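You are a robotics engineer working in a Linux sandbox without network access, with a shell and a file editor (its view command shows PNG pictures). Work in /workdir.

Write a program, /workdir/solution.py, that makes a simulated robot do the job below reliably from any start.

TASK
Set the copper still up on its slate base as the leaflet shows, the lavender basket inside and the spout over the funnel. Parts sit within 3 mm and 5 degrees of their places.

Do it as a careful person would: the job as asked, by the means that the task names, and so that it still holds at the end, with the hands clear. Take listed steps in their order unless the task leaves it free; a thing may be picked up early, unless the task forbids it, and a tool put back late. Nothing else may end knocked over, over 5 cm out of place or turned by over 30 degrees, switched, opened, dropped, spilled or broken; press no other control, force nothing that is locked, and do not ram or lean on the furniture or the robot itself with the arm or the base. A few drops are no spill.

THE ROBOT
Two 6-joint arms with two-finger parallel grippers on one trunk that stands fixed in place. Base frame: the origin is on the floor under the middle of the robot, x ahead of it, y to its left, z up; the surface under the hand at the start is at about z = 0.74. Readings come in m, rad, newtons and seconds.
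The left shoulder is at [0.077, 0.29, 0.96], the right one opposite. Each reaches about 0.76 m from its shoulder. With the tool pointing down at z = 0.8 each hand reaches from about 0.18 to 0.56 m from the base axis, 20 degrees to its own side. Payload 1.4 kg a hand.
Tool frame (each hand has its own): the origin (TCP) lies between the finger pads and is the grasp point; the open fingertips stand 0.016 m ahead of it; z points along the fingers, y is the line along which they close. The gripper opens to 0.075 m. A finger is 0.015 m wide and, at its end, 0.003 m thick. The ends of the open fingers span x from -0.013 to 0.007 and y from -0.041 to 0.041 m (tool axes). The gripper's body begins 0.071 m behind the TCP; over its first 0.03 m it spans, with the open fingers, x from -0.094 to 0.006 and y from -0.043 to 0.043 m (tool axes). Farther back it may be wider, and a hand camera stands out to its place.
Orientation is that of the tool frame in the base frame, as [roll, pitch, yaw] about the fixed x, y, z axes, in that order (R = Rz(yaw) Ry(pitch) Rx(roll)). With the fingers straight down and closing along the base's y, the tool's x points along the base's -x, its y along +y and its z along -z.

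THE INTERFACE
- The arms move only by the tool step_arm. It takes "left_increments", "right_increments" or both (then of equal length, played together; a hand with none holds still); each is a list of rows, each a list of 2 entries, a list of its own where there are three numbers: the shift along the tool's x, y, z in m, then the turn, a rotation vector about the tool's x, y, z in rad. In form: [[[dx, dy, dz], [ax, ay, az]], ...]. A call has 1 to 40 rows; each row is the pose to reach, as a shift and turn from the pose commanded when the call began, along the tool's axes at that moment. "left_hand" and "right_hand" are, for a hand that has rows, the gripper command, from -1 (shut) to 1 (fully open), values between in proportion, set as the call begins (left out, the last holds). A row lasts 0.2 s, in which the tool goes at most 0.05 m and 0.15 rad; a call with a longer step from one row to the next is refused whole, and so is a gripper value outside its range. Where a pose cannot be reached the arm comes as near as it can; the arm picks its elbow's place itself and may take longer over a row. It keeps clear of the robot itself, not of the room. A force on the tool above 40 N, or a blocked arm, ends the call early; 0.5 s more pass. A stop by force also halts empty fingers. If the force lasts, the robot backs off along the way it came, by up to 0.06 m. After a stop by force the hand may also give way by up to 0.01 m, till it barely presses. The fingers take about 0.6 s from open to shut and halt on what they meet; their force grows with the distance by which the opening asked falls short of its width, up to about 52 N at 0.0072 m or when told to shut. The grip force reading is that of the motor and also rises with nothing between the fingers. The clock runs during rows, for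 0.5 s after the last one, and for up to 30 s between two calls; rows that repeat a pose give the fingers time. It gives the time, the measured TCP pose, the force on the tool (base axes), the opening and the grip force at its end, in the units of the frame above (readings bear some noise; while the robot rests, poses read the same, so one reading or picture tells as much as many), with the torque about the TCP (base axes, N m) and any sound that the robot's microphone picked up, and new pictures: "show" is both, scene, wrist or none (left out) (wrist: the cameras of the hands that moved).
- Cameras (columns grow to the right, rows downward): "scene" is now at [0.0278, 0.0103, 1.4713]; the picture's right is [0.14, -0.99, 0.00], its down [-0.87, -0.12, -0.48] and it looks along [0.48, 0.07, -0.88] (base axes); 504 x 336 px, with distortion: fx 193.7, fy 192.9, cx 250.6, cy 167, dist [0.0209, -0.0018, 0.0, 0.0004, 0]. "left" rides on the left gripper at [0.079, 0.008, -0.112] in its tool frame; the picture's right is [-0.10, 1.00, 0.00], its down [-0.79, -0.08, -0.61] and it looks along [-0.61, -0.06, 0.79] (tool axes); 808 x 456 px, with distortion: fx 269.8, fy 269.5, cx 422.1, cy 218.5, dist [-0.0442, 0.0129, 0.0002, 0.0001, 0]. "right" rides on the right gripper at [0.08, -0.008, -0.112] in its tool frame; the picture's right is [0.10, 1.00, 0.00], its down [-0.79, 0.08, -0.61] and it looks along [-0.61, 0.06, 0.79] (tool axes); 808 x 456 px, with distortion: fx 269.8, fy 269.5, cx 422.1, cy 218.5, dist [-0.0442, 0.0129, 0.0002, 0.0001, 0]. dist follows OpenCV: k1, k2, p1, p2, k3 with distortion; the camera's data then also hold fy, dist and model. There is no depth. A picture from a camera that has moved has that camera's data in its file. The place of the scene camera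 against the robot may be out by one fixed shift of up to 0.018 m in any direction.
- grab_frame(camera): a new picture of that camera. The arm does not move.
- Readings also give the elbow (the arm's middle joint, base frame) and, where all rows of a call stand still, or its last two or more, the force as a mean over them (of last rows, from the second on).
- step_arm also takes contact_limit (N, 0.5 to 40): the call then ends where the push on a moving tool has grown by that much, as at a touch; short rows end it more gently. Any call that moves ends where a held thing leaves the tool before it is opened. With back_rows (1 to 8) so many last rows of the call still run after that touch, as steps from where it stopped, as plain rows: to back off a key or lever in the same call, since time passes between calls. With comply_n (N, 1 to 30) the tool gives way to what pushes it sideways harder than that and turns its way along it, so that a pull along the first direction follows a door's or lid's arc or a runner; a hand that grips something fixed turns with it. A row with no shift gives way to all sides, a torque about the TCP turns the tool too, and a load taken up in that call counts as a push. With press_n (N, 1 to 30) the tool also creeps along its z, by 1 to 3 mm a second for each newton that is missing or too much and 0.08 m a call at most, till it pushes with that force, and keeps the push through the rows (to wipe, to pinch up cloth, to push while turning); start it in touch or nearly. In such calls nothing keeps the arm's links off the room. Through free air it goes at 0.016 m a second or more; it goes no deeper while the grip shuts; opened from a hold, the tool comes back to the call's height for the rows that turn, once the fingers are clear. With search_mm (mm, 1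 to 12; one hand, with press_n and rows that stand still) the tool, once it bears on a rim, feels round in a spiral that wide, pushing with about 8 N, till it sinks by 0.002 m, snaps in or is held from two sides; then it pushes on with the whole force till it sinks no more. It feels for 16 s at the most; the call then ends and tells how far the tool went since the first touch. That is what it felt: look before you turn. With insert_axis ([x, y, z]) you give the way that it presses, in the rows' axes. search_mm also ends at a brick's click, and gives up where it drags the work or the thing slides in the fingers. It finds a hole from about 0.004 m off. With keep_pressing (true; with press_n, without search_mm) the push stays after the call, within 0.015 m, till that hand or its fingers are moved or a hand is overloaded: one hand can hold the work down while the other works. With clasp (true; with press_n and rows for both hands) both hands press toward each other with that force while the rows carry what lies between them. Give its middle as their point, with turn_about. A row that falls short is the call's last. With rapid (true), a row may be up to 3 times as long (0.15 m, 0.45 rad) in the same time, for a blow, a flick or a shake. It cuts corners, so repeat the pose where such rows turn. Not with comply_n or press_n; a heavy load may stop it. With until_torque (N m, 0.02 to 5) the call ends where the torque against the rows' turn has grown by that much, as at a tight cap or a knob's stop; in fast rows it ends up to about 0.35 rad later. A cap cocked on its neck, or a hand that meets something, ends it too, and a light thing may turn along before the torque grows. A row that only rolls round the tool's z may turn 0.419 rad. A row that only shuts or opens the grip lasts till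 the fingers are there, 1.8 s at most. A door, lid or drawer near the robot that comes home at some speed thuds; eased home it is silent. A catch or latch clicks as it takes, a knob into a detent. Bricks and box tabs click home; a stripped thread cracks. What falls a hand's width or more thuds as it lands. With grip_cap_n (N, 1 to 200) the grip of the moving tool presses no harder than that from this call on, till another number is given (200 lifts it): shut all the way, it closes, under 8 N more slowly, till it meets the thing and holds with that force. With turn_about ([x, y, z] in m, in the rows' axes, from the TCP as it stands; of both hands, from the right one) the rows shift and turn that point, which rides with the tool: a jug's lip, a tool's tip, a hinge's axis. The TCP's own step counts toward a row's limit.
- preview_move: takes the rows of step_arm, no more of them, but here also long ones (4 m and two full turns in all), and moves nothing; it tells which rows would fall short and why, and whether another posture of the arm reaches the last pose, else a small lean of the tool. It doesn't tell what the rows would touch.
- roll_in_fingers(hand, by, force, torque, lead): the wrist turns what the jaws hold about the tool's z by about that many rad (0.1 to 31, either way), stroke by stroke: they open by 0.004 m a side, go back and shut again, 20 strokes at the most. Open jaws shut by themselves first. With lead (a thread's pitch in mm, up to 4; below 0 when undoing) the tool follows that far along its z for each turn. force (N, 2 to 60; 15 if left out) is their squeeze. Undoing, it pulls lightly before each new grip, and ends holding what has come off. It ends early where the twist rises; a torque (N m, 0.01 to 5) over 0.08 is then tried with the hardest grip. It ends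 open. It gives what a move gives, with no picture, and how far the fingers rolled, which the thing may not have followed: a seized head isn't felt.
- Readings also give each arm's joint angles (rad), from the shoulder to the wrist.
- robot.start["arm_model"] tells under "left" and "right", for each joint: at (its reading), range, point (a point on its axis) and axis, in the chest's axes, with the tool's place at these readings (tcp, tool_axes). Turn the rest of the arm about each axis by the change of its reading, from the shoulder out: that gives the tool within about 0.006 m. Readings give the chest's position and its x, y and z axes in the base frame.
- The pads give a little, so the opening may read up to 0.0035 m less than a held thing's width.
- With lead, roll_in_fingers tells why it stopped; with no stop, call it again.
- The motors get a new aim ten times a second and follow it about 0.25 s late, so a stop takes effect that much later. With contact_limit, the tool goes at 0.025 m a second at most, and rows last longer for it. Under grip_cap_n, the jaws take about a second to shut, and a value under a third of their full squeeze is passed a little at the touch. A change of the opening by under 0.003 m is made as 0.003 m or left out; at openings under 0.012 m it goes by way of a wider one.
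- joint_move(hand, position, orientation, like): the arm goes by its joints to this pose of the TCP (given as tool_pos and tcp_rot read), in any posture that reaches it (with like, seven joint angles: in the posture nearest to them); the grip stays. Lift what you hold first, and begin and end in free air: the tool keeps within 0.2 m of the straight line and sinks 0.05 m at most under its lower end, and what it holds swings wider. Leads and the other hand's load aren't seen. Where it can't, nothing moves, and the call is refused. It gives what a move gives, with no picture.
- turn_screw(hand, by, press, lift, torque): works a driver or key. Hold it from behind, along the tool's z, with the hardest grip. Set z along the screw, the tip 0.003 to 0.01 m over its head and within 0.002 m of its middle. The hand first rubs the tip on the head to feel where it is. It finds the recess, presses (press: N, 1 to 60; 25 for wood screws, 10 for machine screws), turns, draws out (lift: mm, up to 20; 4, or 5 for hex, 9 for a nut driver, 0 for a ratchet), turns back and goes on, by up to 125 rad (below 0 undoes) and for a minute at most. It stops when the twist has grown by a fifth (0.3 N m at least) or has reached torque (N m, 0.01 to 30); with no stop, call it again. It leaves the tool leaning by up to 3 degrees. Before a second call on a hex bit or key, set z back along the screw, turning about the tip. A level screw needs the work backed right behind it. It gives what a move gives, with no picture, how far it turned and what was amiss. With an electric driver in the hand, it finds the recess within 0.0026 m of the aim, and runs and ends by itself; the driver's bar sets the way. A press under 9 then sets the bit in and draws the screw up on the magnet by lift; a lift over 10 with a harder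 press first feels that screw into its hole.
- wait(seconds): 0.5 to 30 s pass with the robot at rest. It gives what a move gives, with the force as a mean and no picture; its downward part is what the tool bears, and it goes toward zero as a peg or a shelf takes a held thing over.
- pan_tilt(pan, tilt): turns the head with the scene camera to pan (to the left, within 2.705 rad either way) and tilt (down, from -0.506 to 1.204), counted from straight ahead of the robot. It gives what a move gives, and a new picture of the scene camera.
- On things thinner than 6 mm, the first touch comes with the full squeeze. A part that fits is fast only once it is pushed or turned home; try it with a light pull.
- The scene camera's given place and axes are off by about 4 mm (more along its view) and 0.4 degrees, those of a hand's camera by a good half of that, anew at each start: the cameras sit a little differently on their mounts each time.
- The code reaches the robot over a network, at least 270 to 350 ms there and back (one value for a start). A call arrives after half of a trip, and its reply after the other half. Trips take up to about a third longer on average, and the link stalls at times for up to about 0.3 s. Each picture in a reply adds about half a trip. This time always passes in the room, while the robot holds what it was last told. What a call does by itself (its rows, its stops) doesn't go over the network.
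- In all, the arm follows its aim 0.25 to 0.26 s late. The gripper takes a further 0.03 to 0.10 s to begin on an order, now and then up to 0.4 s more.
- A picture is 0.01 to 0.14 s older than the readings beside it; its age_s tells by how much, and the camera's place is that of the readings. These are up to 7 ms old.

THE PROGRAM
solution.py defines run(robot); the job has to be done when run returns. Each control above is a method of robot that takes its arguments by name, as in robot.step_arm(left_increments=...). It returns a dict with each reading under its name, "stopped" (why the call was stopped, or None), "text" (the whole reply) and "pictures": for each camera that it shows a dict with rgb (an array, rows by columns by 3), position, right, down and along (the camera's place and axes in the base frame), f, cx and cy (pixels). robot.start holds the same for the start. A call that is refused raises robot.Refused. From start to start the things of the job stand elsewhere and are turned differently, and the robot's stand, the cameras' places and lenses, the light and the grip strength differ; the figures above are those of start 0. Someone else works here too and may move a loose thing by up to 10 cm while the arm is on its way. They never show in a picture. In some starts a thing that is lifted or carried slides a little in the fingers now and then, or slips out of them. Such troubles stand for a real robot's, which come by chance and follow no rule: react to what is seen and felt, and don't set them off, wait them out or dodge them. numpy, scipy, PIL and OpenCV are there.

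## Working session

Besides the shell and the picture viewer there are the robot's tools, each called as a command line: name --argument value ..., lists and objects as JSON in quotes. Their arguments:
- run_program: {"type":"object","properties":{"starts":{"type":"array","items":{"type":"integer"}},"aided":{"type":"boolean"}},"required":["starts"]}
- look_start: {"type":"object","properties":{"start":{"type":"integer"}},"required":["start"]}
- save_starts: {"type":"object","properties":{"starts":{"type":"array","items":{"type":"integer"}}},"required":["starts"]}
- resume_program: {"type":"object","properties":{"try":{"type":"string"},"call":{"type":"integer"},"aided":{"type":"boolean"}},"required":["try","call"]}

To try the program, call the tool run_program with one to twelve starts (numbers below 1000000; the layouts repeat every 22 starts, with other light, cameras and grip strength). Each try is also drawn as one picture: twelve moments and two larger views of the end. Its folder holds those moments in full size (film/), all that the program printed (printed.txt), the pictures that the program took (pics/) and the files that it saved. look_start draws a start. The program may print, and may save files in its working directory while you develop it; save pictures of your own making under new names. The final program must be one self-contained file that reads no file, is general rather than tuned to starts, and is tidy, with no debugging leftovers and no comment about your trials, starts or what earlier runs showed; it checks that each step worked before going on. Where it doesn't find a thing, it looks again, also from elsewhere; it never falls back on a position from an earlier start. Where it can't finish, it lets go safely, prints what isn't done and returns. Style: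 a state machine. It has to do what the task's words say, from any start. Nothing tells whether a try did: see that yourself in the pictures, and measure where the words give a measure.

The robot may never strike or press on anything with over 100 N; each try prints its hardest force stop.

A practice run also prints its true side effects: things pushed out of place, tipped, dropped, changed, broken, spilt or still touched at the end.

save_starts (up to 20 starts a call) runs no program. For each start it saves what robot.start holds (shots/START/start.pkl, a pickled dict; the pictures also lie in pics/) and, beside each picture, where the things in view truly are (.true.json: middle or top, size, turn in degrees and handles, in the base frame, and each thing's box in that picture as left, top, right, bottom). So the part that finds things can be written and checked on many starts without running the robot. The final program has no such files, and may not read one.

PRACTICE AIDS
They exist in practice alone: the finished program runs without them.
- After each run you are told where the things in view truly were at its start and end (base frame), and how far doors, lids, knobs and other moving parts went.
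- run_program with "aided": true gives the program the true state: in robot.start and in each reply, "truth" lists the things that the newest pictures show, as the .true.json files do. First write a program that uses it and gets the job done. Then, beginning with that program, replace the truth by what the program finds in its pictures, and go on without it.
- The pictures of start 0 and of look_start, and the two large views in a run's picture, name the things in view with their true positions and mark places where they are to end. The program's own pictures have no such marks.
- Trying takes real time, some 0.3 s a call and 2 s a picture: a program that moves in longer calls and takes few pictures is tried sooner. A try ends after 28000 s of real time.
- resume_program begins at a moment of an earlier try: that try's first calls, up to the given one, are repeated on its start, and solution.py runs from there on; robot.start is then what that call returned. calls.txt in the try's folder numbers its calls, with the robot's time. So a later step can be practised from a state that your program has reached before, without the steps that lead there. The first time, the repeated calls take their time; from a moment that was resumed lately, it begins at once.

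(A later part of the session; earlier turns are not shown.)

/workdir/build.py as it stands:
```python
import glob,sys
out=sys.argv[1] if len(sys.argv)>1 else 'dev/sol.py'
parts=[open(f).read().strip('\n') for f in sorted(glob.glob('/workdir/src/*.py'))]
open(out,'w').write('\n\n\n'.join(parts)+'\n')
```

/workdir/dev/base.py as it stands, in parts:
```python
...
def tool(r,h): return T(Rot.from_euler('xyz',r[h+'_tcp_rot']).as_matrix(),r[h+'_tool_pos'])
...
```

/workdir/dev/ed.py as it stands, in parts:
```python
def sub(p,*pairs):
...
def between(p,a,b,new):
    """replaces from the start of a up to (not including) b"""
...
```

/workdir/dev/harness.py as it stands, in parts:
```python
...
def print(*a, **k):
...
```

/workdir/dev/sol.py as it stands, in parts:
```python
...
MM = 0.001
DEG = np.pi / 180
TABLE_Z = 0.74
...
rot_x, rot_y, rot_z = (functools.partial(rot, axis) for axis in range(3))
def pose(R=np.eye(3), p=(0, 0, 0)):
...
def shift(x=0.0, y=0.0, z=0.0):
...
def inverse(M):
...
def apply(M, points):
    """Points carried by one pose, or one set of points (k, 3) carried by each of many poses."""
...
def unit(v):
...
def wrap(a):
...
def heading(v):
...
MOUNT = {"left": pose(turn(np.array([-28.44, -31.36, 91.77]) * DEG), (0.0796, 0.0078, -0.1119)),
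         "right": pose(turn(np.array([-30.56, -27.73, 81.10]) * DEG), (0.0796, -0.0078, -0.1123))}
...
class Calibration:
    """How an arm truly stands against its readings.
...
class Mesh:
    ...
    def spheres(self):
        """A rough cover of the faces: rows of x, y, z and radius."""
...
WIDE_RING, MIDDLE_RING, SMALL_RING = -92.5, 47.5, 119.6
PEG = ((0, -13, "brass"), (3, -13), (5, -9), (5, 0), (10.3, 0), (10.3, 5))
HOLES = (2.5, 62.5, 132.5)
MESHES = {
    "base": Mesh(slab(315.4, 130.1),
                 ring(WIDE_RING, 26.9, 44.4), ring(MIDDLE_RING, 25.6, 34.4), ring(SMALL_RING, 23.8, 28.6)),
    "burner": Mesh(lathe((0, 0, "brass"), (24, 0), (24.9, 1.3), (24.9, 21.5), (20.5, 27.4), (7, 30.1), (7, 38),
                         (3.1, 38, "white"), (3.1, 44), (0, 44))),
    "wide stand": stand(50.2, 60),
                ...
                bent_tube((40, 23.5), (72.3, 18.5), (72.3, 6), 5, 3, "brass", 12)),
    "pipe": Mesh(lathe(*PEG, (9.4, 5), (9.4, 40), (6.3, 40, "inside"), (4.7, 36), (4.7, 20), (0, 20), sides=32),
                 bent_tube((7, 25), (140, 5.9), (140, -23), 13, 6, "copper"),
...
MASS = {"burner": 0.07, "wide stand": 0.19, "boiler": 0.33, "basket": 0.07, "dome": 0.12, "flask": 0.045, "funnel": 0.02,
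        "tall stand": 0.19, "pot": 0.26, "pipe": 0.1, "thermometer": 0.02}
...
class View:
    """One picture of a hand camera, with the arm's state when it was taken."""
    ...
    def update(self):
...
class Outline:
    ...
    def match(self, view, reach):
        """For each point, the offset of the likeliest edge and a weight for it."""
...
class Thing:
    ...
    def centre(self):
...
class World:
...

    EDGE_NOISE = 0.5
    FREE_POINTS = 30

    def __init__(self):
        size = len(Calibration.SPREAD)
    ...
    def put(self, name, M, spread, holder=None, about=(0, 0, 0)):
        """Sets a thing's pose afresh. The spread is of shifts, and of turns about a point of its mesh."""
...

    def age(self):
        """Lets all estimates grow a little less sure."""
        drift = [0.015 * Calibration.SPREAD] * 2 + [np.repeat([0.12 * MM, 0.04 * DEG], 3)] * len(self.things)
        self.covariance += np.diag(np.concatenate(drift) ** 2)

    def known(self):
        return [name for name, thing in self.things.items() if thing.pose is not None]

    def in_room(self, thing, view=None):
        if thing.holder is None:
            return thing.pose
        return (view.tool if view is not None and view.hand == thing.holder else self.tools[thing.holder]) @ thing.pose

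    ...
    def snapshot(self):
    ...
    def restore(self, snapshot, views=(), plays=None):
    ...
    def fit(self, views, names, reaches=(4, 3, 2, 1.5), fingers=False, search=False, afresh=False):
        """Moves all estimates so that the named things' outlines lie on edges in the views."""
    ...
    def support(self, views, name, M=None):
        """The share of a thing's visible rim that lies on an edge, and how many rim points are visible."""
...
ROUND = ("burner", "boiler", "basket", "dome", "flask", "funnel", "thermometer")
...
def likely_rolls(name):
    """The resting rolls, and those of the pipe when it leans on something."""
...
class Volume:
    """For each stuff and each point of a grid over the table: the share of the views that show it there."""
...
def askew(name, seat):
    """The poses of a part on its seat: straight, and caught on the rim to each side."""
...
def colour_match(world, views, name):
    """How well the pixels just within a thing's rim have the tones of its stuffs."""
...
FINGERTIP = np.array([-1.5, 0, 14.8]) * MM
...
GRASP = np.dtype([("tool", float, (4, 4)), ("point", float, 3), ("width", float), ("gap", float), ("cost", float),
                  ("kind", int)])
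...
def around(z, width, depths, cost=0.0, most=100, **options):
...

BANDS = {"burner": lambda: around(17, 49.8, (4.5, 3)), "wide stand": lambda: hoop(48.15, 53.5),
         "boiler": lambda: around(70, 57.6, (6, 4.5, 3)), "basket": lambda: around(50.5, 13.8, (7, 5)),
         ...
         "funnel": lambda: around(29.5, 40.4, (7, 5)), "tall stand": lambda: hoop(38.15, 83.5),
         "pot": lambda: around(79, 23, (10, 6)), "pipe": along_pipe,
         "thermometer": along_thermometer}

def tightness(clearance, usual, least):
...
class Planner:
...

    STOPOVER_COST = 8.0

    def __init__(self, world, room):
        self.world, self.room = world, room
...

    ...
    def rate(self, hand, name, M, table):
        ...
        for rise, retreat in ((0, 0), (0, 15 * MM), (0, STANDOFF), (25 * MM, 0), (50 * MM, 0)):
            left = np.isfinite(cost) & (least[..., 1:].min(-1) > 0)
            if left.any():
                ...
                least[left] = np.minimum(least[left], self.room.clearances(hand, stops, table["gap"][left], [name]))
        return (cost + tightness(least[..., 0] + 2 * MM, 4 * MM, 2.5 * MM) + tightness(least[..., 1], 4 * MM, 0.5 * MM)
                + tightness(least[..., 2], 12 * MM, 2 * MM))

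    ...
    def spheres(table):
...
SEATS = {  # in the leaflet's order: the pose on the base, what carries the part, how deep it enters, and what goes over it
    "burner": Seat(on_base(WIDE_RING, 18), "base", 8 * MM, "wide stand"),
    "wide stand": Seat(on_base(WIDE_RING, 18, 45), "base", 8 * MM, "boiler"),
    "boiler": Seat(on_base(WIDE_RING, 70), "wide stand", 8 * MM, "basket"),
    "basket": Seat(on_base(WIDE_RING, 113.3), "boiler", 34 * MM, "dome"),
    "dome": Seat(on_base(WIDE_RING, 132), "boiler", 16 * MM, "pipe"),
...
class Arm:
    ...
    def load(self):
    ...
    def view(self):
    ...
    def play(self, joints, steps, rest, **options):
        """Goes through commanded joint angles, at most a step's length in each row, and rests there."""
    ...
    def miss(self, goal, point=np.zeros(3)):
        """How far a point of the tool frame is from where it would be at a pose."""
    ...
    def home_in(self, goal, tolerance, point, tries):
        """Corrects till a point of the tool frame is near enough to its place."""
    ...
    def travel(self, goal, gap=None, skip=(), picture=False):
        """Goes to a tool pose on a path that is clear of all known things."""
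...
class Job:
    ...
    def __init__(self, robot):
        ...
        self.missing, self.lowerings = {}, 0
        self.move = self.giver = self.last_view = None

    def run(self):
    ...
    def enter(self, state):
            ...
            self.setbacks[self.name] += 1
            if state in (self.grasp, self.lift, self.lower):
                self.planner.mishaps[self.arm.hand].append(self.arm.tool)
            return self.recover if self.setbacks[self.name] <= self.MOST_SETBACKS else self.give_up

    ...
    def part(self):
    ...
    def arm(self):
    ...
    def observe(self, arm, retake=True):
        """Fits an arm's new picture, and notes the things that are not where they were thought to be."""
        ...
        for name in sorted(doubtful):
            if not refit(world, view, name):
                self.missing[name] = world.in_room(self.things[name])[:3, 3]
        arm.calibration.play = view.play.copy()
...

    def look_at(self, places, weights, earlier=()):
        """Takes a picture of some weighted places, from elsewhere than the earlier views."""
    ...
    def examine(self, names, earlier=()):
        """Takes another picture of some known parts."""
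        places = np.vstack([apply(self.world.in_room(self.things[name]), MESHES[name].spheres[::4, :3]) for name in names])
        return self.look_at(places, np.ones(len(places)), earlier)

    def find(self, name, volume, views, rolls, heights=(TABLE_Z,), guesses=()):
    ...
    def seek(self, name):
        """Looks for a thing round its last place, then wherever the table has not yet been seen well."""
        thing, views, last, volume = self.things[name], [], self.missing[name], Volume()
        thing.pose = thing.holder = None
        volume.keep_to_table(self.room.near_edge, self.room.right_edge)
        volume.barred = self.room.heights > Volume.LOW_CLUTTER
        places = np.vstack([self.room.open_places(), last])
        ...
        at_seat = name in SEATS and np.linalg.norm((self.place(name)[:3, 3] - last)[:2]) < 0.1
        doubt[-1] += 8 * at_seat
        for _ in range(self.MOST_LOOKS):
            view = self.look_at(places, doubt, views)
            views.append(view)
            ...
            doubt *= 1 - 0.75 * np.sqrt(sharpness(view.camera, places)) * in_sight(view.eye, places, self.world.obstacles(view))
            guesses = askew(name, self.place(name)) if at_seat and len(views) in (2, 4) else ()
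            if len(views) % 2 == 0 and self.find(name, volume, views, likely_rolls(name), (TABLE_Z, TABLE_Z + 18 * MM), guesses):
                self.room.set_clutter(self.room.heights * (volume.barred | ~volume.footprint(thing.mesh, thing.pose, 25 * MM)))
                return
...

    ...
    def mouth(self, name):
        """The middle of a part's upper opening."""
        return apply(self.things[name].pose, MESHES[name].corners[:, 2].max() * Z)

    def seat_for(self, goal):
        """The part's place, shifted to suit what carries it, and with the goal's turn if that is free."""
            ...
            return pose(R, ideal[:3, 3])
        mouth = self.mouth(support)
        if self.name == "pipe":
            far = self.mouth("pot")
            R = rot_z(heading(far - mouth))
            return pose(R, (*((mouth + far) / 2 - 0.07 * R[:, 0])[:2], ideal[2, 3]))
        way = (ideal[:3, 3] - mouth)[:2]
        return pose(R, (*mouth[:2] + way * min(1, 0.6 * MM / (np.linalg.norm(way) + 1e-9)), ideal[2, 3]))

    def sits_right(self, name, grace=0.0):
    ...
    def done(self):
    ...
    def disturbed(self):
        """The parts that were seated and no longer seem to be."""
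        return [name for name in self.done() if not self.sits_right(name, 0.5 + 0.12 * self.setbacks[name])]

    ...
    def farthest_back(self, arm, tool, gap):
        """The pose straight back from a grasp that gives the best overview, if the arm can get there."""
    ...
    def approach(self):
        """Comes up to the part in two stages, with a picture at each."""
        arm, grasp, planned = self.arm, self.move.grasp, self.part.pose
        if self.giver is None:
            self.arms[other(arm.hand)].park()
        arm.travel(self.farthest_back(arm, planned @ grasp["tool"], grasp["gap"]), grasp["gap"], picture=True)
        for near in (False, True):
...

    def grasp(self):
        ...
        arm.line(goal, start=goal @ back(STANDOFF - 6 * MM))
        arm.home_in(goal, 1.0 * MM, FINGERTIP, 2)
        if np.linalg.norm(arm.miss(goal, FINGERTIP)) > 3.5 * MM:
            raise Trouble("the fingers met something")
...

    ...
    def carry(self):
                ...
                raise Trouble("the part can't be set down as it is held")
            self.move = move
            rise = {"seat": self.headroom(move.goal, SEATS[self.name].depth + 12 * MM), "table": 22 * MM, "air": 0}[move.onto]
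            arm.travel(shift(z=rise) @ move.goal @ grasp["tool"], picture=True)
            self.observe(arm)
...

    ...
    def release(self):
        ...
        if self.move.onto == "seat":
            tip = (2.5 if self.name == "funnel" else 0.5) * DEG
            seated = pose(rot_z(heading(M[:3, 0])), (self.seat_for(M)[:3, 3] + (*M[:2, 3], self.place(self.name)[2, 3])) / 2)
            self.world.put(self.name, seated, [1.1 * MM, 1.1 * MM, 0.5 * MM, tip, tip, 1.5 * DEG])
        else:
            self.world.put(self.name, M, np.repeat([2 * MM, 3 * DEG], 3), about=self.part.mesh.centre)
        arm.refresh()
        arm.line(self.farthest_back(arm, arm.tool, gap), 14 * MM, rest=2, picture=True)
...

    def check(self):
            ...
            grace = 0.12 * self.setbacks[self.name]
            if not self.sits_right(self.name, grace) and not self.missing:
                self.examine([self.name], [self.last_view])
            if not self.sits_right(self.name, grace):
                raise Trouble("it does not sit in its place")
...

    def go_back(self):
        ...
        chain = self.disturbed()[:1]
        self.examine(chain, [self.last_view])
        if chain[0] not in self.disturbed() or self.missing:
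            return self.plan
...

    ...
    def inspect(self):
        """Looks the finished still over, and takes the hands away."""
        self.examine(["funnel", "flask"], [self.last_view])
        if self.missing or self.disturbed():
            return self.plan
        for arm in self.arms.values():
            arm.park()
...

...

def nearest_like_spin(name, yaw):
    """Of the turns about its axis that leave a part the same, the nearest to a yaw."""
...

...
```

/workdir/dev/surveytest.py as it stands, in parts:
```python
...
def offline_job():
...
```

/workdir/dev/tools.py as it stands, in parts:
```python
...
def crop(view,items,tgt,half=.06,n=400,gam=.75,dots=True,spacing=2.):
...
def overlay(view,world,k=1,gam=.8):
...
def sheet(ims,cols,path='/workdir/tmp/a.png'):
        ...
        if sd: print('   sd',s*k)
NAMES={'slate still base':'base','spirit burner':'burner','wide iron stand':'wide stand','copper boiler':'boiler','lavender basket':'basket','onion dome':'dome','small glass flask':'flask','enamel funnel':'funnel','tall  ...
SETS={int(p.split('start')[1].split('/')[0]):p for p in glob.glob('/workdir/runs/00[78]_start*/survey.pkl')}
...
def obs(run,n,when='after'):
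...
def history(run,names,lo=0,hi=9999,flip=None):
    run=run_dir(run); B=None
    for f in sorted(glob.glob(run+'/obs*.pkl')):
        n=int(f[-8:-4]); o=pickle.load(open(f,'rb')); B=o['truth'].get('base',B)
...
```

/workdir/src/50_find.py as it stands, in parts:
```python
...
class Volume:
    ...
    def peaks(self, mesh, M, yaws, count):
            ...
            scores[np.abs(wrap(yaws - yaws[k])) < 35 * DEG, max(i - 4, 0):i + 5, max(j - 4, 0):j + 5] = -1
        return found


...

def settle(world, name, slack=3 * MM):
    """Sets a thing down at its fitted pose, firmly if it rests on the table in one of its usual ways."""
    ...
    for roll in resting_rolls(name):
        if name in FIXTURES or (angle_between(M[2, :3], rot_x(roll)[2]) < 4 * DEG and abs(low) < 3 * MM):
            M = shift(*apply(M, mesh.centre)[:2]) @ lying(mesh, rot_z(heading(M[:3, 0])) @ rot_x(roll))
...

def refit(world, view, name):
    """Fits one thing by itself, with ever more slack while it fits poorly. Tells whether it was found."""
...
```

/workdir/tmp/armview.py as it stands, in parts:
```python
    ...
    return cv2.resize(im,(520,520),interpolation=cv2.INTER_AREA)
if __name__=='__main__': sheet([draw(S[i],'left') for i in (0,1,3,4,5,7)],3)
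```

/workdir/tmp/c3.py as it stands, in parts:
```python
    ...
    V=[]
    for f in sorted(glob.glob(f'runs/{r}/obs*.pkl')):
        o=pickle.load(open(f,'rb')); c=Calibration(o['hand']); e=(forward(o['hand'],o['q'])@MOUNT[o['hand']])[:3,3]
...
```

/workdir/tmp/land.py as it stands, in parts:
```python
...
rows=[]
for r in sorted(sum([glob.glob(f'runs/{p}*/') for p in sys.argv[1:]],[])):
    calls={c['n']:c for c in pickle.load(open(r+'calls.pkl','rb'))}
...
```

View /workdir/tmp/a.png

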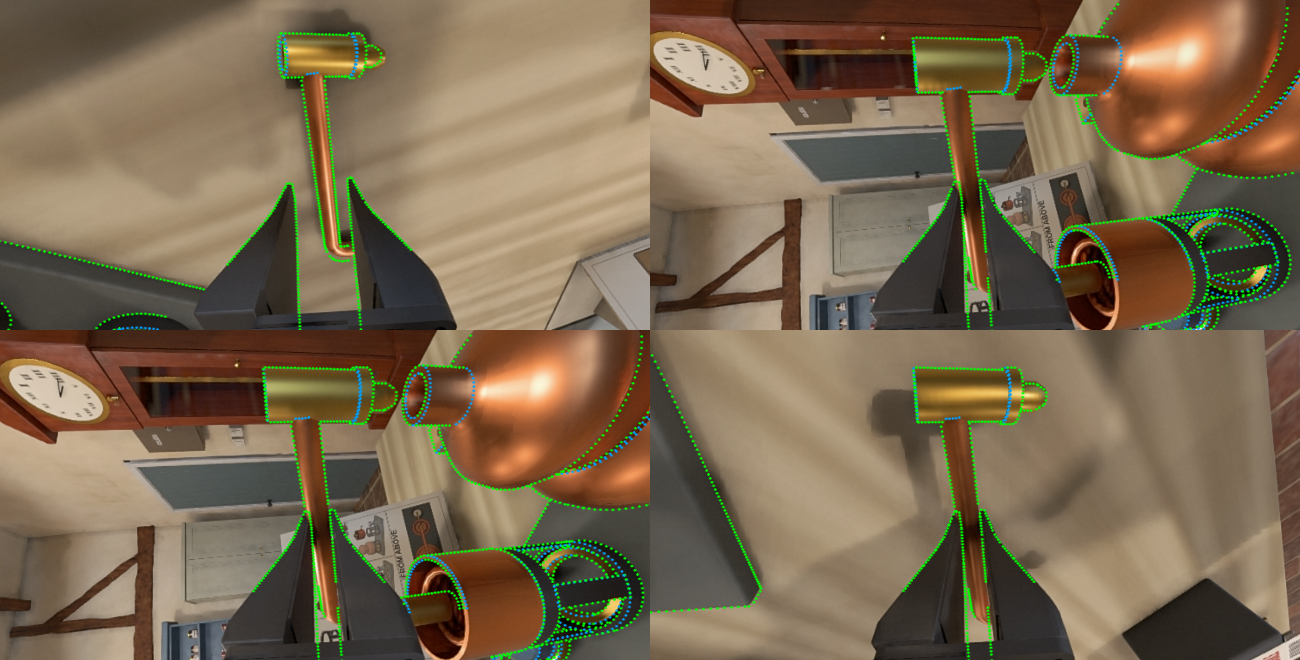

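```bash
cd /workdir && cat > tmp/inhand.py <<'E'
from tools import *
np.set_printoptions(precision=1,suppress=True,linewidth=200)
def cases(name,pats):
  for r in sorted(sum([glob.glob(f'runs/{p}*/') for p in pats],[])):
    for f in sorted(glob.glob(r+'obs*.pkl')):
        o=pickle.load(open(f,'rb'))
        if o['name']==name and o['after'][2][name][1]==o['hand'] and name in o['truth']: yield r[5:-1],int(f[-8:-4]),o
if __name__=='__main__':
  name=sys.argv[1]; A=[]
  for r,n,o in cases(name,sys.argv[2:]):
    w,v=obs(r,n); h=v.hand; t=w.things[name]; w.arms[h].payload=((6,MASS[name],apply(t.pose,t.mesh.mass_centre)),); v.update()
    T=o['truth']; common=np.mean([w.things[k].centre()-T[k]['centre'] for k in T if k!=name and k in w.known() and w.things[k].holder is None and k in('base','boiler','wide stand','tall stand','burner','dome','flask')] or [np.zeros(3)],0)
    def err():
        P=w.in_room(t,v); e=apply(P,t.mesh.centre)-T[name]['centre']-common; d=unit(apply(P,t.mesh.centre)-v.eye)
        return np.r_[e@v.tool[:3,:3]*1e3,e@d*1e3,wrap(heading(P[:3,0])-T[name]['yaw']*DEG)/DEG]
    e0=err(); w.put(name,t.pose,np.repeat([5*MM,5*DEG],3),h,t.mesh.centre); w.fit([v],[name],(2,1.5,1.5)); e1=err()
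    G=inverse(t.pose); print(r,n,h[0],'grasp x %.0f camx %.1f'%(G[0,3]*1e3,G[0,0]),'tool xyz,depth,yaw',e0,'loose',e1,'%.2f'%w.support([v],name)[0]); A.append((e0,e1))
  print(np.mean(A,0),np.std(A,0))
E
./py tmp/inhand.py pipe 021
```

```text
021_start10 177 r grasp x 45 camx 1.0 tool xyz,depth,yaw [-0.1  0.1 -1.4 -1.3  1.7] loose [-0.8  0.1 -1.  -0.6  2.3] 0.97
021_start10 187 l grasp x 88 camx -1.0 tool xyz,depth,yaw [-0.1  0.2 -0.8 -0.7  0.1] loose [-0.1  0.2 -1.  -0.8  0.1] 0.94
021_start12 152 r grasp x 65 camx 0.8 tool xyz,depth,yaw [-0.3  0.2 -1.5 -1.2  0.3] loose [-0.3  0.2 -1.7 -1.4  0.3] 0.96
021_start14 148 r grasp x 64 camx 1.0 tool xyz,depth,yaw [-0.2  0.5 -0.5 -0.3 -0.1] loose [-0.3  0.4 -0.4 -0.3 -0.1] 0.99
021_start14 161 l grasp x 59 camx -1.0 tool xyz,depth,yaw [ 0.  -0.5 -1.5 -1.2  1.4] loose [ 0.  -0.5 -1.2 -1.   0.9] 0.95
021_start14 162 l grasp x 59 camx -1.0 tool xyz,depth,yaw [ 0.3 -0.3 -1.6 -1.4  1.1] loose [ 0.3 -0.2 -1.8 -1.6  1.1] 0.93
021_start16 182 r grasp x 65 camx 1.0 tool xyz,depth,yaw [-0.3  0.1 -0.8 -0.5 -0.6] loose [-0.3 -0.  -0.4 -0.2 -0.4] 0.98
021_start16 196 r grasp x 62 camx -1.0 tool xyz,depth,yaw [-0.7  0.2 -0.5 -0.   0.1] loose [-0.7  0.1 -0.5  0.   0.1] 0.90
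021_start16 197 r grasp x 62 camx -1.0 tool xyz,depth,yaw [-0.9 -0.2 -0.1  0.4 -0.2] loose [-0.9 -0.2  0.   0.5 -0.2] 0.94
021_start18 171 r grasp x 64 camx 1.0 tool xyz,depth,yaw [ 0.6  1.2 -1.  -1.1 -0.5] loose [ 0.6  1.1 -0.8 -1.  -0.4] 1.00
021_start18 187 l grasp x 61 camx -1.0 tool xyz,depth,yaw [ 0.6  0.6 -2.6 -2.5  0.3] loose [ 0.7  0.7 -2.7 -2.6  0.2] 0.87
021_start18 188 l grasp x 61 camx -1.0 tool xyz,depth,yaw [ 0.3  0.1 -1.8 -1.7  0.5] loose [ 0.4  0.1 -1.6 -1.5 -0.1] 0.89
021_start18 196 l grasp x 61 camx -1.0 tool xyz,depth,yaw [ 1.1  0.3 -2.  -2.3 -0.4] loose [ 1.   0.2 -1.5 -1.8 -0.7] 0.91
021_start18 203 l grasp x 61 camx -1.0 tool xyz,depth,yaw [-0.4  0.1 -1.  -0.6 -0.1] loose [-0.5 -0.  -0.3  0.1 -0.2] 0.95
021_start18 215 l grasp x 64 camx 1.0 tool xyz,depth,yaw [-0.2 -0.5  0.9  1.   3.4] loose [-0.2 -0.4  1.2  1.2  3.6] 0.93
021_start20 163 r grasp x 88 camx 1.0 tool xyz,depth,yaw [ 0.3 -0.8 -1.  -0.9  0.6] loose [ 0.3 -0.8 -1.2 -1.1  0.6] 0.79
021_start20 173 l grasp x 40 camx -1.0 tool xyz,depth,yaw [-0.2  0.6 -0.5 -0.4 -0.3] loose [-0.2  0.6 -0.5 -0.3 -0.3] 0.94
021_start20 241 l grasp x 61 camx -1.0 tool xyz,depth,yaw [ 0.3  0.6 -2.  -1.9 -0.5] loose [ 0.4  0.7 -2.3 -2.1 -0.5] 0.94
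021_start20 286 l grasp x 59 camx -1.0 tool xyz,depth,yaw [0.6 0.9 0.9 0.2 0.9] loose [0.6 0.9 0.8 0.1 0.8] 0.89
021_start20 287 l grasp x 59 camx -1.0 tool xyz,depth,yaw [-0.   0.7  0.3  0.2  0.6] loose [-0.   0.6  0.3  0.2  0.6] 0.88
021_start5 147 r grasp x 65 camx 1.0 tool xyz,depth,yaw [ 0.2 -0.1 -1.5 -1.4 -0.4] loose [ 0.1 -0.2 -1.8 -1.6 -0.5] 0.99
021_start7 160 r grasp x 66 camx 0.8 tool xyz,depth,yaw [ 0.4  0.  -1.6 -1.6 -0.4] loose [ 0.5  0.  -1.8 -1.8 -0.4] 0.89
021_start7 178 l grasp x 61 camx -1.0 tool xyz,depth,yaw [-0.5  0.2 -1.4 -0.9 -0. ] loose [-0.5  0.2 -1.8 -1.3 -0.1] 0.86
[[ 0.   0.2 -1.  -0.9  0.3]
 [ 0.   0.2 -0.9 -0.8  0.3]] [[0.5 0.5 0.9 0.8 0.9]
 [0.5 0.5 1.  0.9 1. ]]
```

```bash
cd /workdir && cat > lg <<'E'
#!/bin/bash
# ./lg RUN [from to] : condensed log
f=/workdir/runs/$1/log.txt
clean() { sed 's/ \/ stops so far: [0-9]*//' $f | grep -v "TEXT stops so far: [0-9]*$"; }
if [ -z "$2" ]; then clean | grep -v "rows\|miss \[" | grep -v "^PLAN\|^GRASP\|^LIFT\|^CARRY\|^LOWER\|^RELEASE\|^CHECK\|^RECOVER" | sed 's/ play.*missing//; s/ \[\] / /; s/ real [0-9]*//; s/ t=[0-9]*//; s/ [0-9.]*s$//' | awk '/^APPROACH/{printf "\n"} {gsub(/^ +/,""); gsub(/OBS /,""); gsub(/APPROACH /,""); printf "%s; ",$0}'; echo
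else clean | awk -v a=$2 -v b=$3 '{if(match($0,/#[0-9]+/)) n=substr($0,RSTART+1,RLENGTH-1)+0} n>=a&&n<=b' | sed 's/ play.*missing//; s/lag(mrad)//; s/ real [0-9]*//; s/  */ /g' | awk '/^ miss/{printf "%s",$0; next} {printf "\n%s",$0}' | cut -c1-190; echo; fi
E
./lg 021_start7 | grep "^pipe\|^therm" | cut -c1-600; ./lg 021_start16 | grep "^funnel" | cut -c1-600;  ./lg 021_start10 | grep "^pipe" | cut -c1-600
```

```text
pipe #153 right seat cost 1.5 lean 36/36; #154 pipe 0.89/140 d0.0; #155 pipe 0.93/182 d0.0; #160 pipe 0.90/114 d1.2; #168 pipe 0.78/134 d0.6; SITS [ 0.7 -2.1  0.3] tilt 0.3 yaw -0.6; #169 pipe 0.92/194 d0.7; !! pipe: it does not sit in its place; 
pipe #171 left seat cost 0.3 lean 24/24; #173 pipe 0.85/149 d0.2; #174 pipe 0.94/186 d0.2; #178 pipe 0.86/122 d1.2; #185 pipe 0.85/149 d0.8; SITS [ 0.2 -0.9  0.7] tilt 0.6 yaw -0.6; 
thermometer #185 right seat cost 8.2 lean 26/70; #188 base 0.00/30 d0.0|therm 0.88/51 d0.0 ['base']; !! thermometer: things are not as they were; #191 burne 0.78/32 d1.1 ['base']; #192 therm 0.95/19 d0.1 ['base']; #193  ['base']; #194 therm 0.72/29 d0.0 ['base']; 
thermometer #194 right seat cost 8.2 lean 26/70; #195 base 0.00/28 d0.1|therm 0.81/54 d0.0; #196 therm 0.94/68 d0.1; #201 therm 0.91/53 d1.7; #209 dome 0.52/58 d0.4|therm 0.95/59 d1.3; SITS [ 1.3 -0.5  0.4] tilt 0.1 yaw -44.8; INSPECT the still #209 ; FAR #210 4.5; #210 ; !! The still is set up.; TRUE burn(1,-0,0|0,0) wide(1,0,0|0,0) boil(0,-1,-0|0,0) bask(1,-1,-0|0,0) dome(0,-1,0|0,0) flas(-1,-0,0|0,0) funn(0,-0,0|0,0) tall(1,-1,0|0,0) pot(-0,-1,0|0,0) pipe(-0,-1,-0|0,0) ther(-1,-1,0|0,0); END; 
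funnel #117 left seat cost 0.7 lean 10/10; #119 funne 0.95/81 d0.0|tall  0.58/57 d0.1; #120 funne 0.91/102 d0.0; #125 wide  0.58/66 d0.1|funne 0.95/85 d0.2; #132 wide  0.56/48 d0.1|flask 0.38/37 d0.2|funne 0.68/66 d5.5; SITS [ 2.8 -3.6 -3.4] tilt 7.7 yaw -60.1; #133 base 0.47/236 d0.1|dome 0.42/36 d0.2|flask 0.57/47 d0.2|funne 0.62/61 d5.0; !! funnel: it does not sit in its place; 
funnel #135 left seat cost 0.3 lean 3/0; #136 boile 0.33/15 d0.0|funne 0.88/72 d0.6|therm 0.32/31 d0.1|block 0.12/33 d0.1; #138 wide  0.47/45 d0.2|funne 0.97/97 d0.5; #144 funne 0.99/76 d0.3; #150 funne 0.89/72 d0.4; SITS [-0.1  0.5  0.3] tilt 0.0 yaw 179.7; 
pipe #160 right air cost 13.2 lean 14/45; #161 pipe 0.89/139 d0.1; #162 pipe 0.95/145 d0.1; TEXT stopped in row 4 (right hand): the held thing left the tool; the commanded pose is now the measured one; !! pipe: the right arm was halted: stopped in row 4 (right hand): the held thing left the tool; the commanded pose is now the measured one; #169  ['pipe']; #170  ['pipe']; 
pipe #170 right air cost 12.1 lean 6/67; #171 pipe 0.97/145 d0.4; #172 pipe 0.99/156 d0.1; #177 pot 0.83/202 d1.1|pipe 0.98/93 d1.1; OFFER pipe #177 ; 
pipe #177 left seat cost 1.2 lean 53/24; FAR #178 3.8; #178 pipe 0.86/133 d1.4; #179 pipe 0.87/167 d0.8; #187 dome 0.58/64 d0.6|pipe 0.95/108 d0.6; #193 pipe 0.86/139 d0.6; SITS [ 1.5 -1.8  0.5] tilt 0.3 yaw -0.0; 
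```

```bash
cd /workdir && cat > tmp/q.py <<'E'
from tools import *
history('021_start16',['funnel','flask'],119,138)
ims=[]
for n in (125,132,133,136):
    w,v=obs('021_start16',n); c=w.things['flask'].pose[:3,3]+(0,0,.06); ims.append(crop(v,items(w,v),c,.05,350))
for n in (188,195):
    w,v=obs('021_start7',n); ims.append(cv2.resize(overlay(v,w,1),(700,395),interpolation=cv2.INTER_AREA)[:350])
sheet([np.hstack(ims[:4]),np.hstack(ims[4:])],1)
E
./py tmp/q.py; ./lg 021_start16 125 132
```

```text
119 l  | funne true [ 13.1 111.2  17. ] yaw 119 tilt 0 err [0.9 1.1 0.7] | flask true [120.    0.1  46. ] yaw 61 tilt 0 err [-0.2  0.1  0.1]
120 l  | funne true [ 13.1 111.2  17. ] yaw 119 tilt 0 err [0.9 1.1 0.6] | flask true [120.    0.1  46. ] yaw 61 tilt 0 err [-0.2  0.2  0. ]
125 l  | funne* true [119.    1.1 101. ] yaw 148 tilt 1 err [0.5 0.1 1. ] | flask true [120.    0.1  46. ] yaw 61 tilt 0 err [-0.1 -0.   0.1]
132 l  | funne true [120.    0.1  77. ] yaw 148 tilt 0 err [ 2.6 -3.7 -3.8] | flask true [120.    0.1  46. ] yaw 61 tilt 0 err [-0.2  0.1  0.2]
133 l  | funne true [120.    0.1  77. ] yaw 148 tilt 0 err [ 1.4 -1.7  0.5] | flask true [120.    0.1  46. ] yaw 61 tilt 0 err [-0.3 -0.1  0.3]
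136 l  | funne true [120.    0.1  77. ] yaw 148 tilt 0 err [ 1.  -1.2  0.5] | flask true [120.    0.1  46. ] yaw 61 tilt 0 err [-0.1 -0.1  0.4]
138 l  | funne true [120.    0.1  77. ] yaw 148 tilt 0 err [ 0.8 -1.   0.2] | flask true [120.    0.1  46. ] yaw 61 tilt 0 err [ 0.1 -0.2  0.6]

 #125 l rows 12 [ 1 3 2 -4 3 5] F [0 0 0] gap 39.4 miss [travel] 1.2
 OBS #125 wide 0.58/66 d0.1|funne 0.95/85 d0.2 [] 0.5s
LOWER funnel #125 t=339 
 #126 l rows 2 [ 1 -3 1 -5 1 3] F [ 2 -1 -1] gap 39.4 miss [-1. 0.6 -1.4] 0.3deg
 #127 l rows 2 [ 2 0 5 -7 2 3] F [1 0 0] gap 39.4 miss [ 0.5 -0.6 1. ] 0.2deg
 #128 l rows 2 [ 2 -1 4 -7 3 2] F [0 0 0] gap 39.4 miss [-0.4 0.2 -0.5] 0.2deg
 #129 l rows 5 [ 0 8 2 -8 3 1] F [-2 -1 4] gap 39.4 miss [0. 0.8 1.6] 0.1deg
RELEASE funnel #129 t=345 
 #130 l rows 1 [ 0 1 1 -3 0 0] F [ 3 -2 -1] gap 39.4
 #131 l rows 1 [ 1 1 -1 0 0 -1] F [ 0 -1 0] gap 58.3
 #132 l rows 11 [ 5 -4 -7 3 -2 9] F [ 0 0 -1] gap 58.3 miss [-1.5 -1. -0.2] 0.2deg
 OBS #132 wide 0.56/48 d0.1|flask 0.38/37 d0.2|funne 0.68/66 d5.5 [] 0.9s
CHECK funnel #132 t=351 
 SITS [ 2.8 -3.6 -3.4] tilt 7.7 yaw -60.1
```

View /workdir/tmp/a.png

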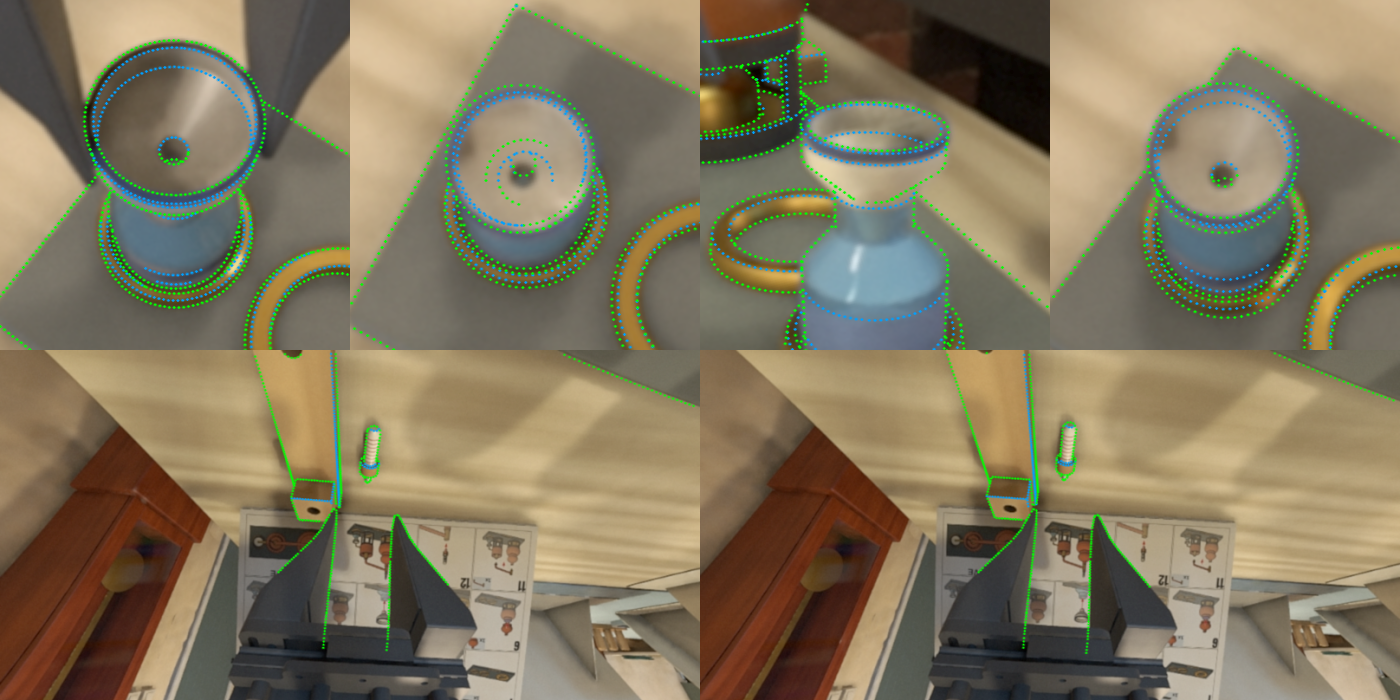

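```bash
cd /workdir && cp -r src tmp/src_v14 && cat > tmp/e.py <<'E'
from ed import *
# shapes
sub('30','(10.3, 0), (10.3, 5))','(10.4, 0), (10.4, 5))','(9.4, 5), (9.4, 40)','(9.5, 5), (9.5, 40)')
# planner
sub('65','''        return (cost + tightness(least[..., 0] + 2 * MM, 4 * MM, 2.5 * MM) + tightness(least[..., 1], 4 * MM, 0.5 * MM)
                + tightness(least[..., 2], 12 * MM, 2 * MM))''','''        brushing = np.where(least[..., 1] > -self.BRUSH, 24 - 8 * np.minimum(least[..., 1] / MM, 1), np.inf)
        return (cost + tightness(least[..., 0] + 2 * MM, 4 * MM, 2.5 * MM) + tightness(least[..., 2], 12 * MM, 2 * MM)
                + np.minimum(tightness(least[..., 1], 4 * MM, 0.5 * MM), brushing))''',
'''(least[..., 1:].min(-1) > 0)''','''(least[..., 1] > -self.BRUSH) & (least[..., 2] > 0)''',
'''    STOPOVER_COST = 8.0
''','''    STOPOVER_COST = 8.0
    BRUSH = 2 * MM  # by which a finger may, for want of a better grasp, give way to what stands beside a part
''',
'''BANDS = {"burner"''','''def around_pot():
    """Grasps of the neck; those that hide the spout from the hand's camera cost more."""
    rows = around(79, 23, (10, 6))
    for row in rows:
        row["cost"] += 7 * (unit(apply(row["tool"], MOUNT["left"][:3, 3:].T * (1, 0, 1))[:, 0, :2])[:, 0] < -0.3)
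    return rows


BANDS = {"burner"''',
'''"pot": lambda: around(79, 23, (10, 6)), "pipe": along_pipe,
         "thermometer": along_thermometer}''','''"pot": around_pot, "pipe": along_pipe, "thermometer": along_thermometer}''')
# find
sub('50','''def settle(world, name, slack=3 * MM):''','''def settle(world, name, slack=3 * MM, topple=4 * DEG):''','''rot_x(roll)[2]) < 4 * DEG and abs(low)''','''rot_x(roll)[2]) < topple and abs(low)''')
between('50','def refit(','    return found\n','''def refit(world, views, name):
    """Fits one thing by itself, with ever more slack while it fits poorly. Tells whether it was found."""
    thing, before, plays = world.things[name], world.snapshot(), [view.play.copy() for view in views]
    best, looseness = (-1.0,), np.repeat([2.2 * MM, 4 * DEG], 3)
    if thing.holder is None and apply(thing.pose, thing.mesh.corners)[:, 2].min() < TABLE_Z + 3 * MM:
        looseness[2:5] /= 10
    for slack in (0, 1, 2.5):
        world.restore(before, views, plays)
        if slack:
            world.put(name, thing.pose, slack * looseness, thing.holder, thing.mesh.centre)
        world.fit(views, [name], search=True)
        if name in NEARLY_ROUND:
            spin = best_spin(world, views, name, np.arange(-30, 31, 1.5) * DEG)
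            if abs(spin) > 2 * DEG:
                spread = [0.7 * MM] * 3 + [0.7 * DEG, 0.7 * DEG, 2 * DEG]
                world.put(name, thing.pose @ pose(rot_z(spin)), spread, thing.holder, thing.mesh.centre)
                world.fit(views, [name], (2, 1.5))
        share, count = world.support(views, name)
        if count < 30 and not slack:
            return True
        merit = share * min(1, count / 30) - 0.14 * (slack > 0)
        if merit > best[0]:
            best = merit, world.snapshot(), [view.play.copy() for view in views]
        if best[0] > 0.75:
            break
    found = best[0] > 0.48
    world.restore(best[1] if found else before, views, best[2] if found else plays)
''')
E
./py tmp/e.py; cat dev/ed.py; tail -5 src/50_find.py; cat > tmp/q.py <<'E'
from tools import *
for r in sorted(glob.glob('runs/021*/')):
    for f in sorted(glob.glob(r+'obs*.pkl')):
        o=pickle.load(open(f,'rb'))
        if o['name']=='pot' and o['after'][2]['pot'][1]:
            G=inverse(o['before'][2]['pot'][0]); e=apply(G,np.array([.0796,0,-.112])); print(r[5:],'eye',(e*1e3).round(),'bearing %.0f'%(heading(e)/DEG)); break
E
python build.py; ./py tmp/q.py
```

```text
def sub(p,*pairs):
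    p=p if '/' in p else __import__('glob').glob('/workdir/src/'+p+'*')[0]
    s=open(p).read()
    for a,b in zip(pairs[::2],pairs[1::2]):
        assert s.count(a)==1,(p,a,s.count(a)); s=s.replace(a,b)
    open(p,'w').write(s)
def between(p,a,b,new):
    """replaces from the start of a up to (not including) b"""
    p=p if '/' in p else __import__('glob').glob('/workdir/src/'+p+'*')[0]
    s=open(p).read(); assert s.count(a)==1,(a,s.count(a)); i=s.index(a); j=s.index(b,i+1) if b else len(s)
    open(p,'w').write(s[:i]+new+s[j:])
        if best[0] > 0.75:
            break
    found = best[0] > 0.48
    world.restore(best[1] if found else before, views, best[2] if found else plays)
    return found
021_start10/ eye [100. -58. 160.] bearing -30
021_start12/ eye [112. -30. 160.] bearing -15
021_start14/ eye [ 31. -18. 217.] bearing -30
021_start16/ eye [-101.   58.  161.] bearing 150
021_start18/ eye [-111.  -30.  162.] bearing -165
021_start20/ eye [ -30. -113.  159.] bearing -105
021_start5/ eye [124. -33. 140.] bearing -15
021_start7/ eye [ 86. -49. 181.] bearing -30
```

```bash
cd /workdir && cat > tmp/e.py <<'E'
from ed import *
sub('65','''        row["cost"] += 7 * (unit(apply(row["tool"], MOUNT["left"][:3, 3:].T * (1, 0, 1))[:, 0, :2])[:, 0] < -0.3)
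''','''        eyes = (row["tool"] @ MOUNT["left"])[:, :2, 3]
        row["cost"] += 7 * (unit(eyes)[:, 0] < -0.3)
''')
sub('40','''    def age(self):
        """Lets all estimates grow a little less sure."""
        drift = [0.015 * Calibration.SPREAD] * 2 + [np.repeat([0.12 * MM, 0.04 * DEG], 3)] * len(self.things)
        self.covariance += np.diag(np.concatenate(drift) ** 2)
''','''    def age(self):
        """Lets all estimates grow a little less sure."""
        for slot in self.arm_slot.values():
            self.covariance[slot, slot] += np.diag(np.square(0.015 * Calibration.SPREAD))
        self.jolt(self.things, self.DRIFT)

    def jolt(self, names, spread):
        """Allows for things having been pushed a little along the table."""
        for name in names:
            slot = self.things[name].slot
            self.covariance[slot, slot] += np.diag(np.square(spread * np.array([1, 1, 0.3, 2, 2, 6])))
''','''    FREE_POINTS = 30
''','''    FREE_POINTS = 30
    DRIFT = 0.08 * MM
''')
sub('80','''        self.move = self.giver = self.last_view = None
''','''        self.move = self.aim = self.giver = self.last_view = None
''',
'''            if state in (self.grasp, self.lift, self.lower):
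                self.planner.mishaps[self.arm.hand].append(self.arm.tool)
''','''            if state in (self.approach, self.grasp, self.lift, self.carry, self.lower) and not self.missing:
                self.planner.mishaps[self.arm.hand].append(self.aim)
                self.world.jolt(self.things, 1 * MM)
''',
'''            if not refit(world, view, name):
                self.missing''','''            if not refit(world, [view], name) and (name == self.name or colour_match(world, [view], name) < 0.4):
                self.missing''',
'''        places = np.vstack([apply(self.world.in_room(self.things[name]), MESHES[name].spheres[::4, :3]) for name in names])
        return self.look_at(places, np.ones(len(places)), earlier)
''','''        places = np.vstack([apply(self.world.in_room(self.things[name]), landmarks(name)) for name in names])
        return self.look_at(places, np.ones(len(places)), earlier)

    def measure(self, name):
        """Fits a part that should be in its seat afresh, to pictures from two sides."""
        views = [self.examine([name], [self.last_view])]
        views.append(self.examine([name], views))
        self.suppose_seated(name, self.things[name].pose, 2 * MM)
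        self.missing.pop(name, None)
        if not refit(self.world, views, name):
            self.missing[name] = self.things[name].centre()

    def suppose_seated(self, name, M, spread):
        """Takes a part to stand upright at the height of its seat, between the pose M and its place."""
        tip, place = (2.5 if name == "funnel" else 0.5) * DEG, self.place(name)[:3, 3]
        seated = pose(rot_z(heading(M[:3, 0])), (*(M[:2, 3] + place[:2]) / 2, place[2]))
        self.world.put(name, seated, [spread, spread, 0.5 * MM, tip, tip, 1.5 * DEG])
''',
'''        thing, views, last, volume = self.things[name], [], self.missing[name], Volume()
        thing.pose = thing.holder = None
''','''        thing, views, last, volume = self.things[name], [], self.missing[name], Volume()
        guesses = [] if thing.pose is None else [thing.pose]
        thing.pose = thing.holder = None
''',
'''        doubt[-1] += 8 * at_seat
''','''        doubt[-1] += 8 * at_seat
        guesses += askew(name, self.place(name)) if at_seat else []
''',
'''            guesses = askew(name, self.place(name)) if at_seat and len(views) in (2, 4) else ()
            if len(views) % 2 == 0 and self.find(name, volume, views, likely_rolls(name), (TABLE_Z, TABLE_Z + 18 * MM), guesses):
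''','''            heights = TABLE_Z, TABLE_Z + 18 * MM
            if len(views) % 2 == 0 and self.find(name, volume, views, likely_rolls(name), heights, guesses * (len(views) < 5)):
''',
'''        mouth = self.mouth(support)
        if self.name == "pipe":
            far = self.mouth("pot")
            R = rot_z(heading(far - mouth))
            return pose(R, (*((mouth + far) / 2 - 0.07 * R[:, 0])[:2], ideal[2, 3]))
        way = (ideal[:3, 3] - mouth)[:2]
        return pose(R, (*mouth[:2] + way * min(1, 0.6 * MM / (np.linalg.norm(way) + 1e-9)), ideal[2, 3]))
''','''        spot = self.mouth(support)
        if self.name == "pipe":
            far = self.mouth("pot")
            R = rot_z(heading(far - spot))
            spot = (spot + far) / 2 - 0.07 * R[:2, 0]
        return pose(R, (*spot, ideal[2, 3]))
''',
'''        """The middle of a part's upper opening."""
        return apply(self.things[name].pose, MESHES[name].corners[:, 2].max() * Z)
''','''        """The point in a part's upper opening to aim at: its middle, shifted a little to where it should be."""
        middle = apply(self.things[name].pose, MESHES[name].corners[:, 2].max() * Z)[:2]
        way = self.place(name)[:2, 3] - middle
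        return middle + unit(way) * min(np.linalg.norm(way), 0.7 * MM)
''',
'0.5 + 0.12 * self.setbacks[name]','0.25 + 0.12 * self.setbacks[name]',
'''        arm, grasp, planned = self.arm, self.move.grasp, self.part.pose
''','''        arm, grasp, planned = self.arm, self.move.grasp, self.part.pose
        self.aim = planned @ grasp["tool"]
''',
'''self.farthest_back(arm, planned @ grasp["tool"], grasp["gap"])''','''self.farthest_back(arm, self.aim, grasp["gap"])''',
'''        arm.home_in(goal, 1.0 * MM, FINGERTIP, 2)
''','''        if np.linalg.norm(arm.miss(goal, FINGERTIP)) < 7 * MM:
            arm.home_in(goal, 1.0 * MM, FINGERTIP, 2)
''',
'''            self.move = move
            rise =''','''            self.move, self.aim = move, move.goal @ grasp["tool"]
            rise =''',
'''arm.travel(shift(z=rise) @ move.goal @ grasp["tool"], picture=True)''','''arm.travel(shift(z=rise) @ self.aim, picture=True)''',
'''            tip = (2.5 if self.name == "funnel" else 0.5) * DEG
            seated = pose(rot_z(heading(M[:3, 0])), (self.seat_for(M)[:3, 3] + (*M[:2, 3], self.place(self.name)[2, 3])) / 2)
            self.world.put(self.name, seated, [1.1 * MM, 1.1 * MM, 0.5 * MM, tip, tip, 1.5 * DEG])
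        else:
            self.world.put(self.name, M, np.repeat([2 * MM, 3 * DEG], 3), about=self.part.mesh.centre)
''','''            self.suppose_seated(self.name, M, 1.1 * MM)
            self.world.jolt([name for name in self.done() if SEATS[name].cover == self.name], 0.6 * MM)
        else:
            self.part.pose, self.part.holder = M, None
            settle(self.world, self.name, 4 * MM, 25 * DEG)
''',
'''            if not self.sits_right(self.name, grace) and not self.missing:
                self.examine([self.name], [self.last_view])
''','''            if self.name == "pot" and not self.missing:
                self.examine(["pot"])
            if not self.sits_right(self.name, grace) and set(self.missing) <= {self.name}:
                self.measure(self.name)
''',
'''        self.examine(chain, [self.last_view])
        if chain[0]''','''        self.measure(chain[0])
        if chain[0]''',
'''        self.examine(["funnel", "flask"], [self.last_view])
        if self.missing or self.disturbed():
            return self.plan
''','''        self.world.jolt(SEATS, 0.5 * MM)
        for names in (["boiler", "dome", "thermometer"], ["pot", "funnel", "flask"]):
            self.examine(names, [self.last_view])
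            if self.missing or self.disturbed():
                return self.plan
''',
'''def nearest_like_spin(''','''def landmarks(name):
    """The points of a part that a picture should show; of the pot, its spout."""
    centres = MESHES[name].spheres[:, :3]
    return centres[centres[:, 0] > 50 * MM] if name == "pot" else centres[::4]


def nearest_like_spin(''')
E
./py tmp/e.py; python build.py; cat > dev/replay.py <<'E'
"""replay.py RUN... : runs the logged pictures through observe again; errors of seated parts and false alarms"""
from surveytest import *
import sol
exec(os.environ.get('PATCH',''))
def replay(run):
    j=offline_job(); w=j.world; last=None; E=[]; notes=[]; B=None
    for f in sorted(glob.glob(run_dir(run)+'/obs*.pkl')):
        n=int(f[-8:-4]); o=pickle.load(open(f,'rb')); h=o['hand']
        if last is None: w.restore(o['before'])
        else:
            for k,(M,holder) in o['before'][2].items():
                M0,h0=last['after'][2][k]; t=w.things[k]
                if holder!=h0 or (M is None)!=(M0 is None) or (M is not None and np.abs(M-M0).max()>3e-3*(1 if n-last['n']<4 else 1)):
                    t.pose,t.holder=M,holder; w.covariance[t.slot,:]=w.covariance[:,t.slot]=0; w.covariance[t.slot,t.slot]=o['before'][1][t.slot,t.slot]
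                    if h0 and not holder and hasattr(w,'jolt'): w.jolt([s for s in SEATS if SEATS[s].cover==k],.6*MM)
        last=dict(o,n=n); w.tools=dict(o['tools']); j.agenda=[(o['name'],0)] if o['name'] in SEATS else []; j.missing={}
        t=[t for t in w.things.values() if t.holder==h]; w.arms[h].payload=((6,MASS[t[0].name],apply(t[0].pose,t[0].mesh.mass_centre)),) if t else ()
        pic=dict(o['pic'],rgb=cv2.imdecode(o['pic']['rgb'],1))
        class A:
            calibration=w.arms[h]
            view=staticmethod(lambda: View(w.arms[h],pic,o['q'],o['gap'])); held=staticmethod(lambda: t[0] if t else None)
        v=j.observe(A,False); T=o['truth']; B=T.get('base',B)
        if j.missing: notes.append('#%d %s'%(n,list(j.missing)))
        if B is None or w.things['base'].pose is None: continue
        Bm=w.things['base'].pose; Bt=up(*B['centre'][:2],heading(Bm[:3,0])/DEG)
        for k in SEATS:
            if k in T and w.things[k].pose is not None and w.things[k].holder is None:
                tr=apply(inverse(Bt),np.array(T[k]['centre'])); e=apply(inverse(Bm),w.things[k].centre())-tr
                if np.linalg.norm(tr-apply(SEATS[k].pose,MESHES[k].centre))<.012:
                    yaw=0 if k in ROUND else (heading(w.things[k].pose[:3,0])/DEG-T[k]['yaw']-45*('stand' in k)+45)%90-45
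                    E.append((list(SEATS).index(k),n,*e[:2]*1e3,yaw))
    E=np.array(E); r=np.hypot(E[:,2],E[:,3]); bad=collections.Counter(list(SEATS)[int(k)][:4] for k in E[(r>2)|(abs(E[:,4])>2.5),0])
    print(run,'rms %.2f p99 %.1f'%(np.sqrt((r**2).mean()/2),np.percentile(r,99)),dict(bad),*notes,flush=True); return E
if __name__=='__main__':
    for r in sys.argv[1:]: replay(r)
E
cat > rp <<'E'
#!/bin/bash
cd /workdir; ls -d runs/$1* | sed 's/runs.//' | xargs -P2 -n1 ./py dev/replay.py | sort | cut -c1-250
E
chmod +x rp; time ./rp 021
```

```text
021_start10 rms 0.90 p99 2.6 {'burn': 28, 'flas': 9, 'dome': 4, 'pipe': 2}
021_start12 rms 0.40 p99 1.2 {}
021_start14 rms 0.49 p99 1.7 {'pipe': 2}
021_start16 rms 0.86 p99 3.0 {'flas': 15, 'pot': 19, 'funn': 1} #132 ['funnel']
021_start18 rms 0.68 p99 3.2 {'pot': 27}
021_start20 rms 0.77 p99 2.8 {'dome': 8, 'flas': 1, 'wide': 2, 'boil': 7, 'bask': 9, 'pipe': 1, 'ther': 4}
021_start5 rms 0.51 p99 1.3 {}
021_start7 rms 0.76 p99 2.4 {'burn': 21, 'pipe': 1, 'ther': 1} #188 ['base']
real	1m54.644s
user	3m19.972s
sys	0m1.883s
```

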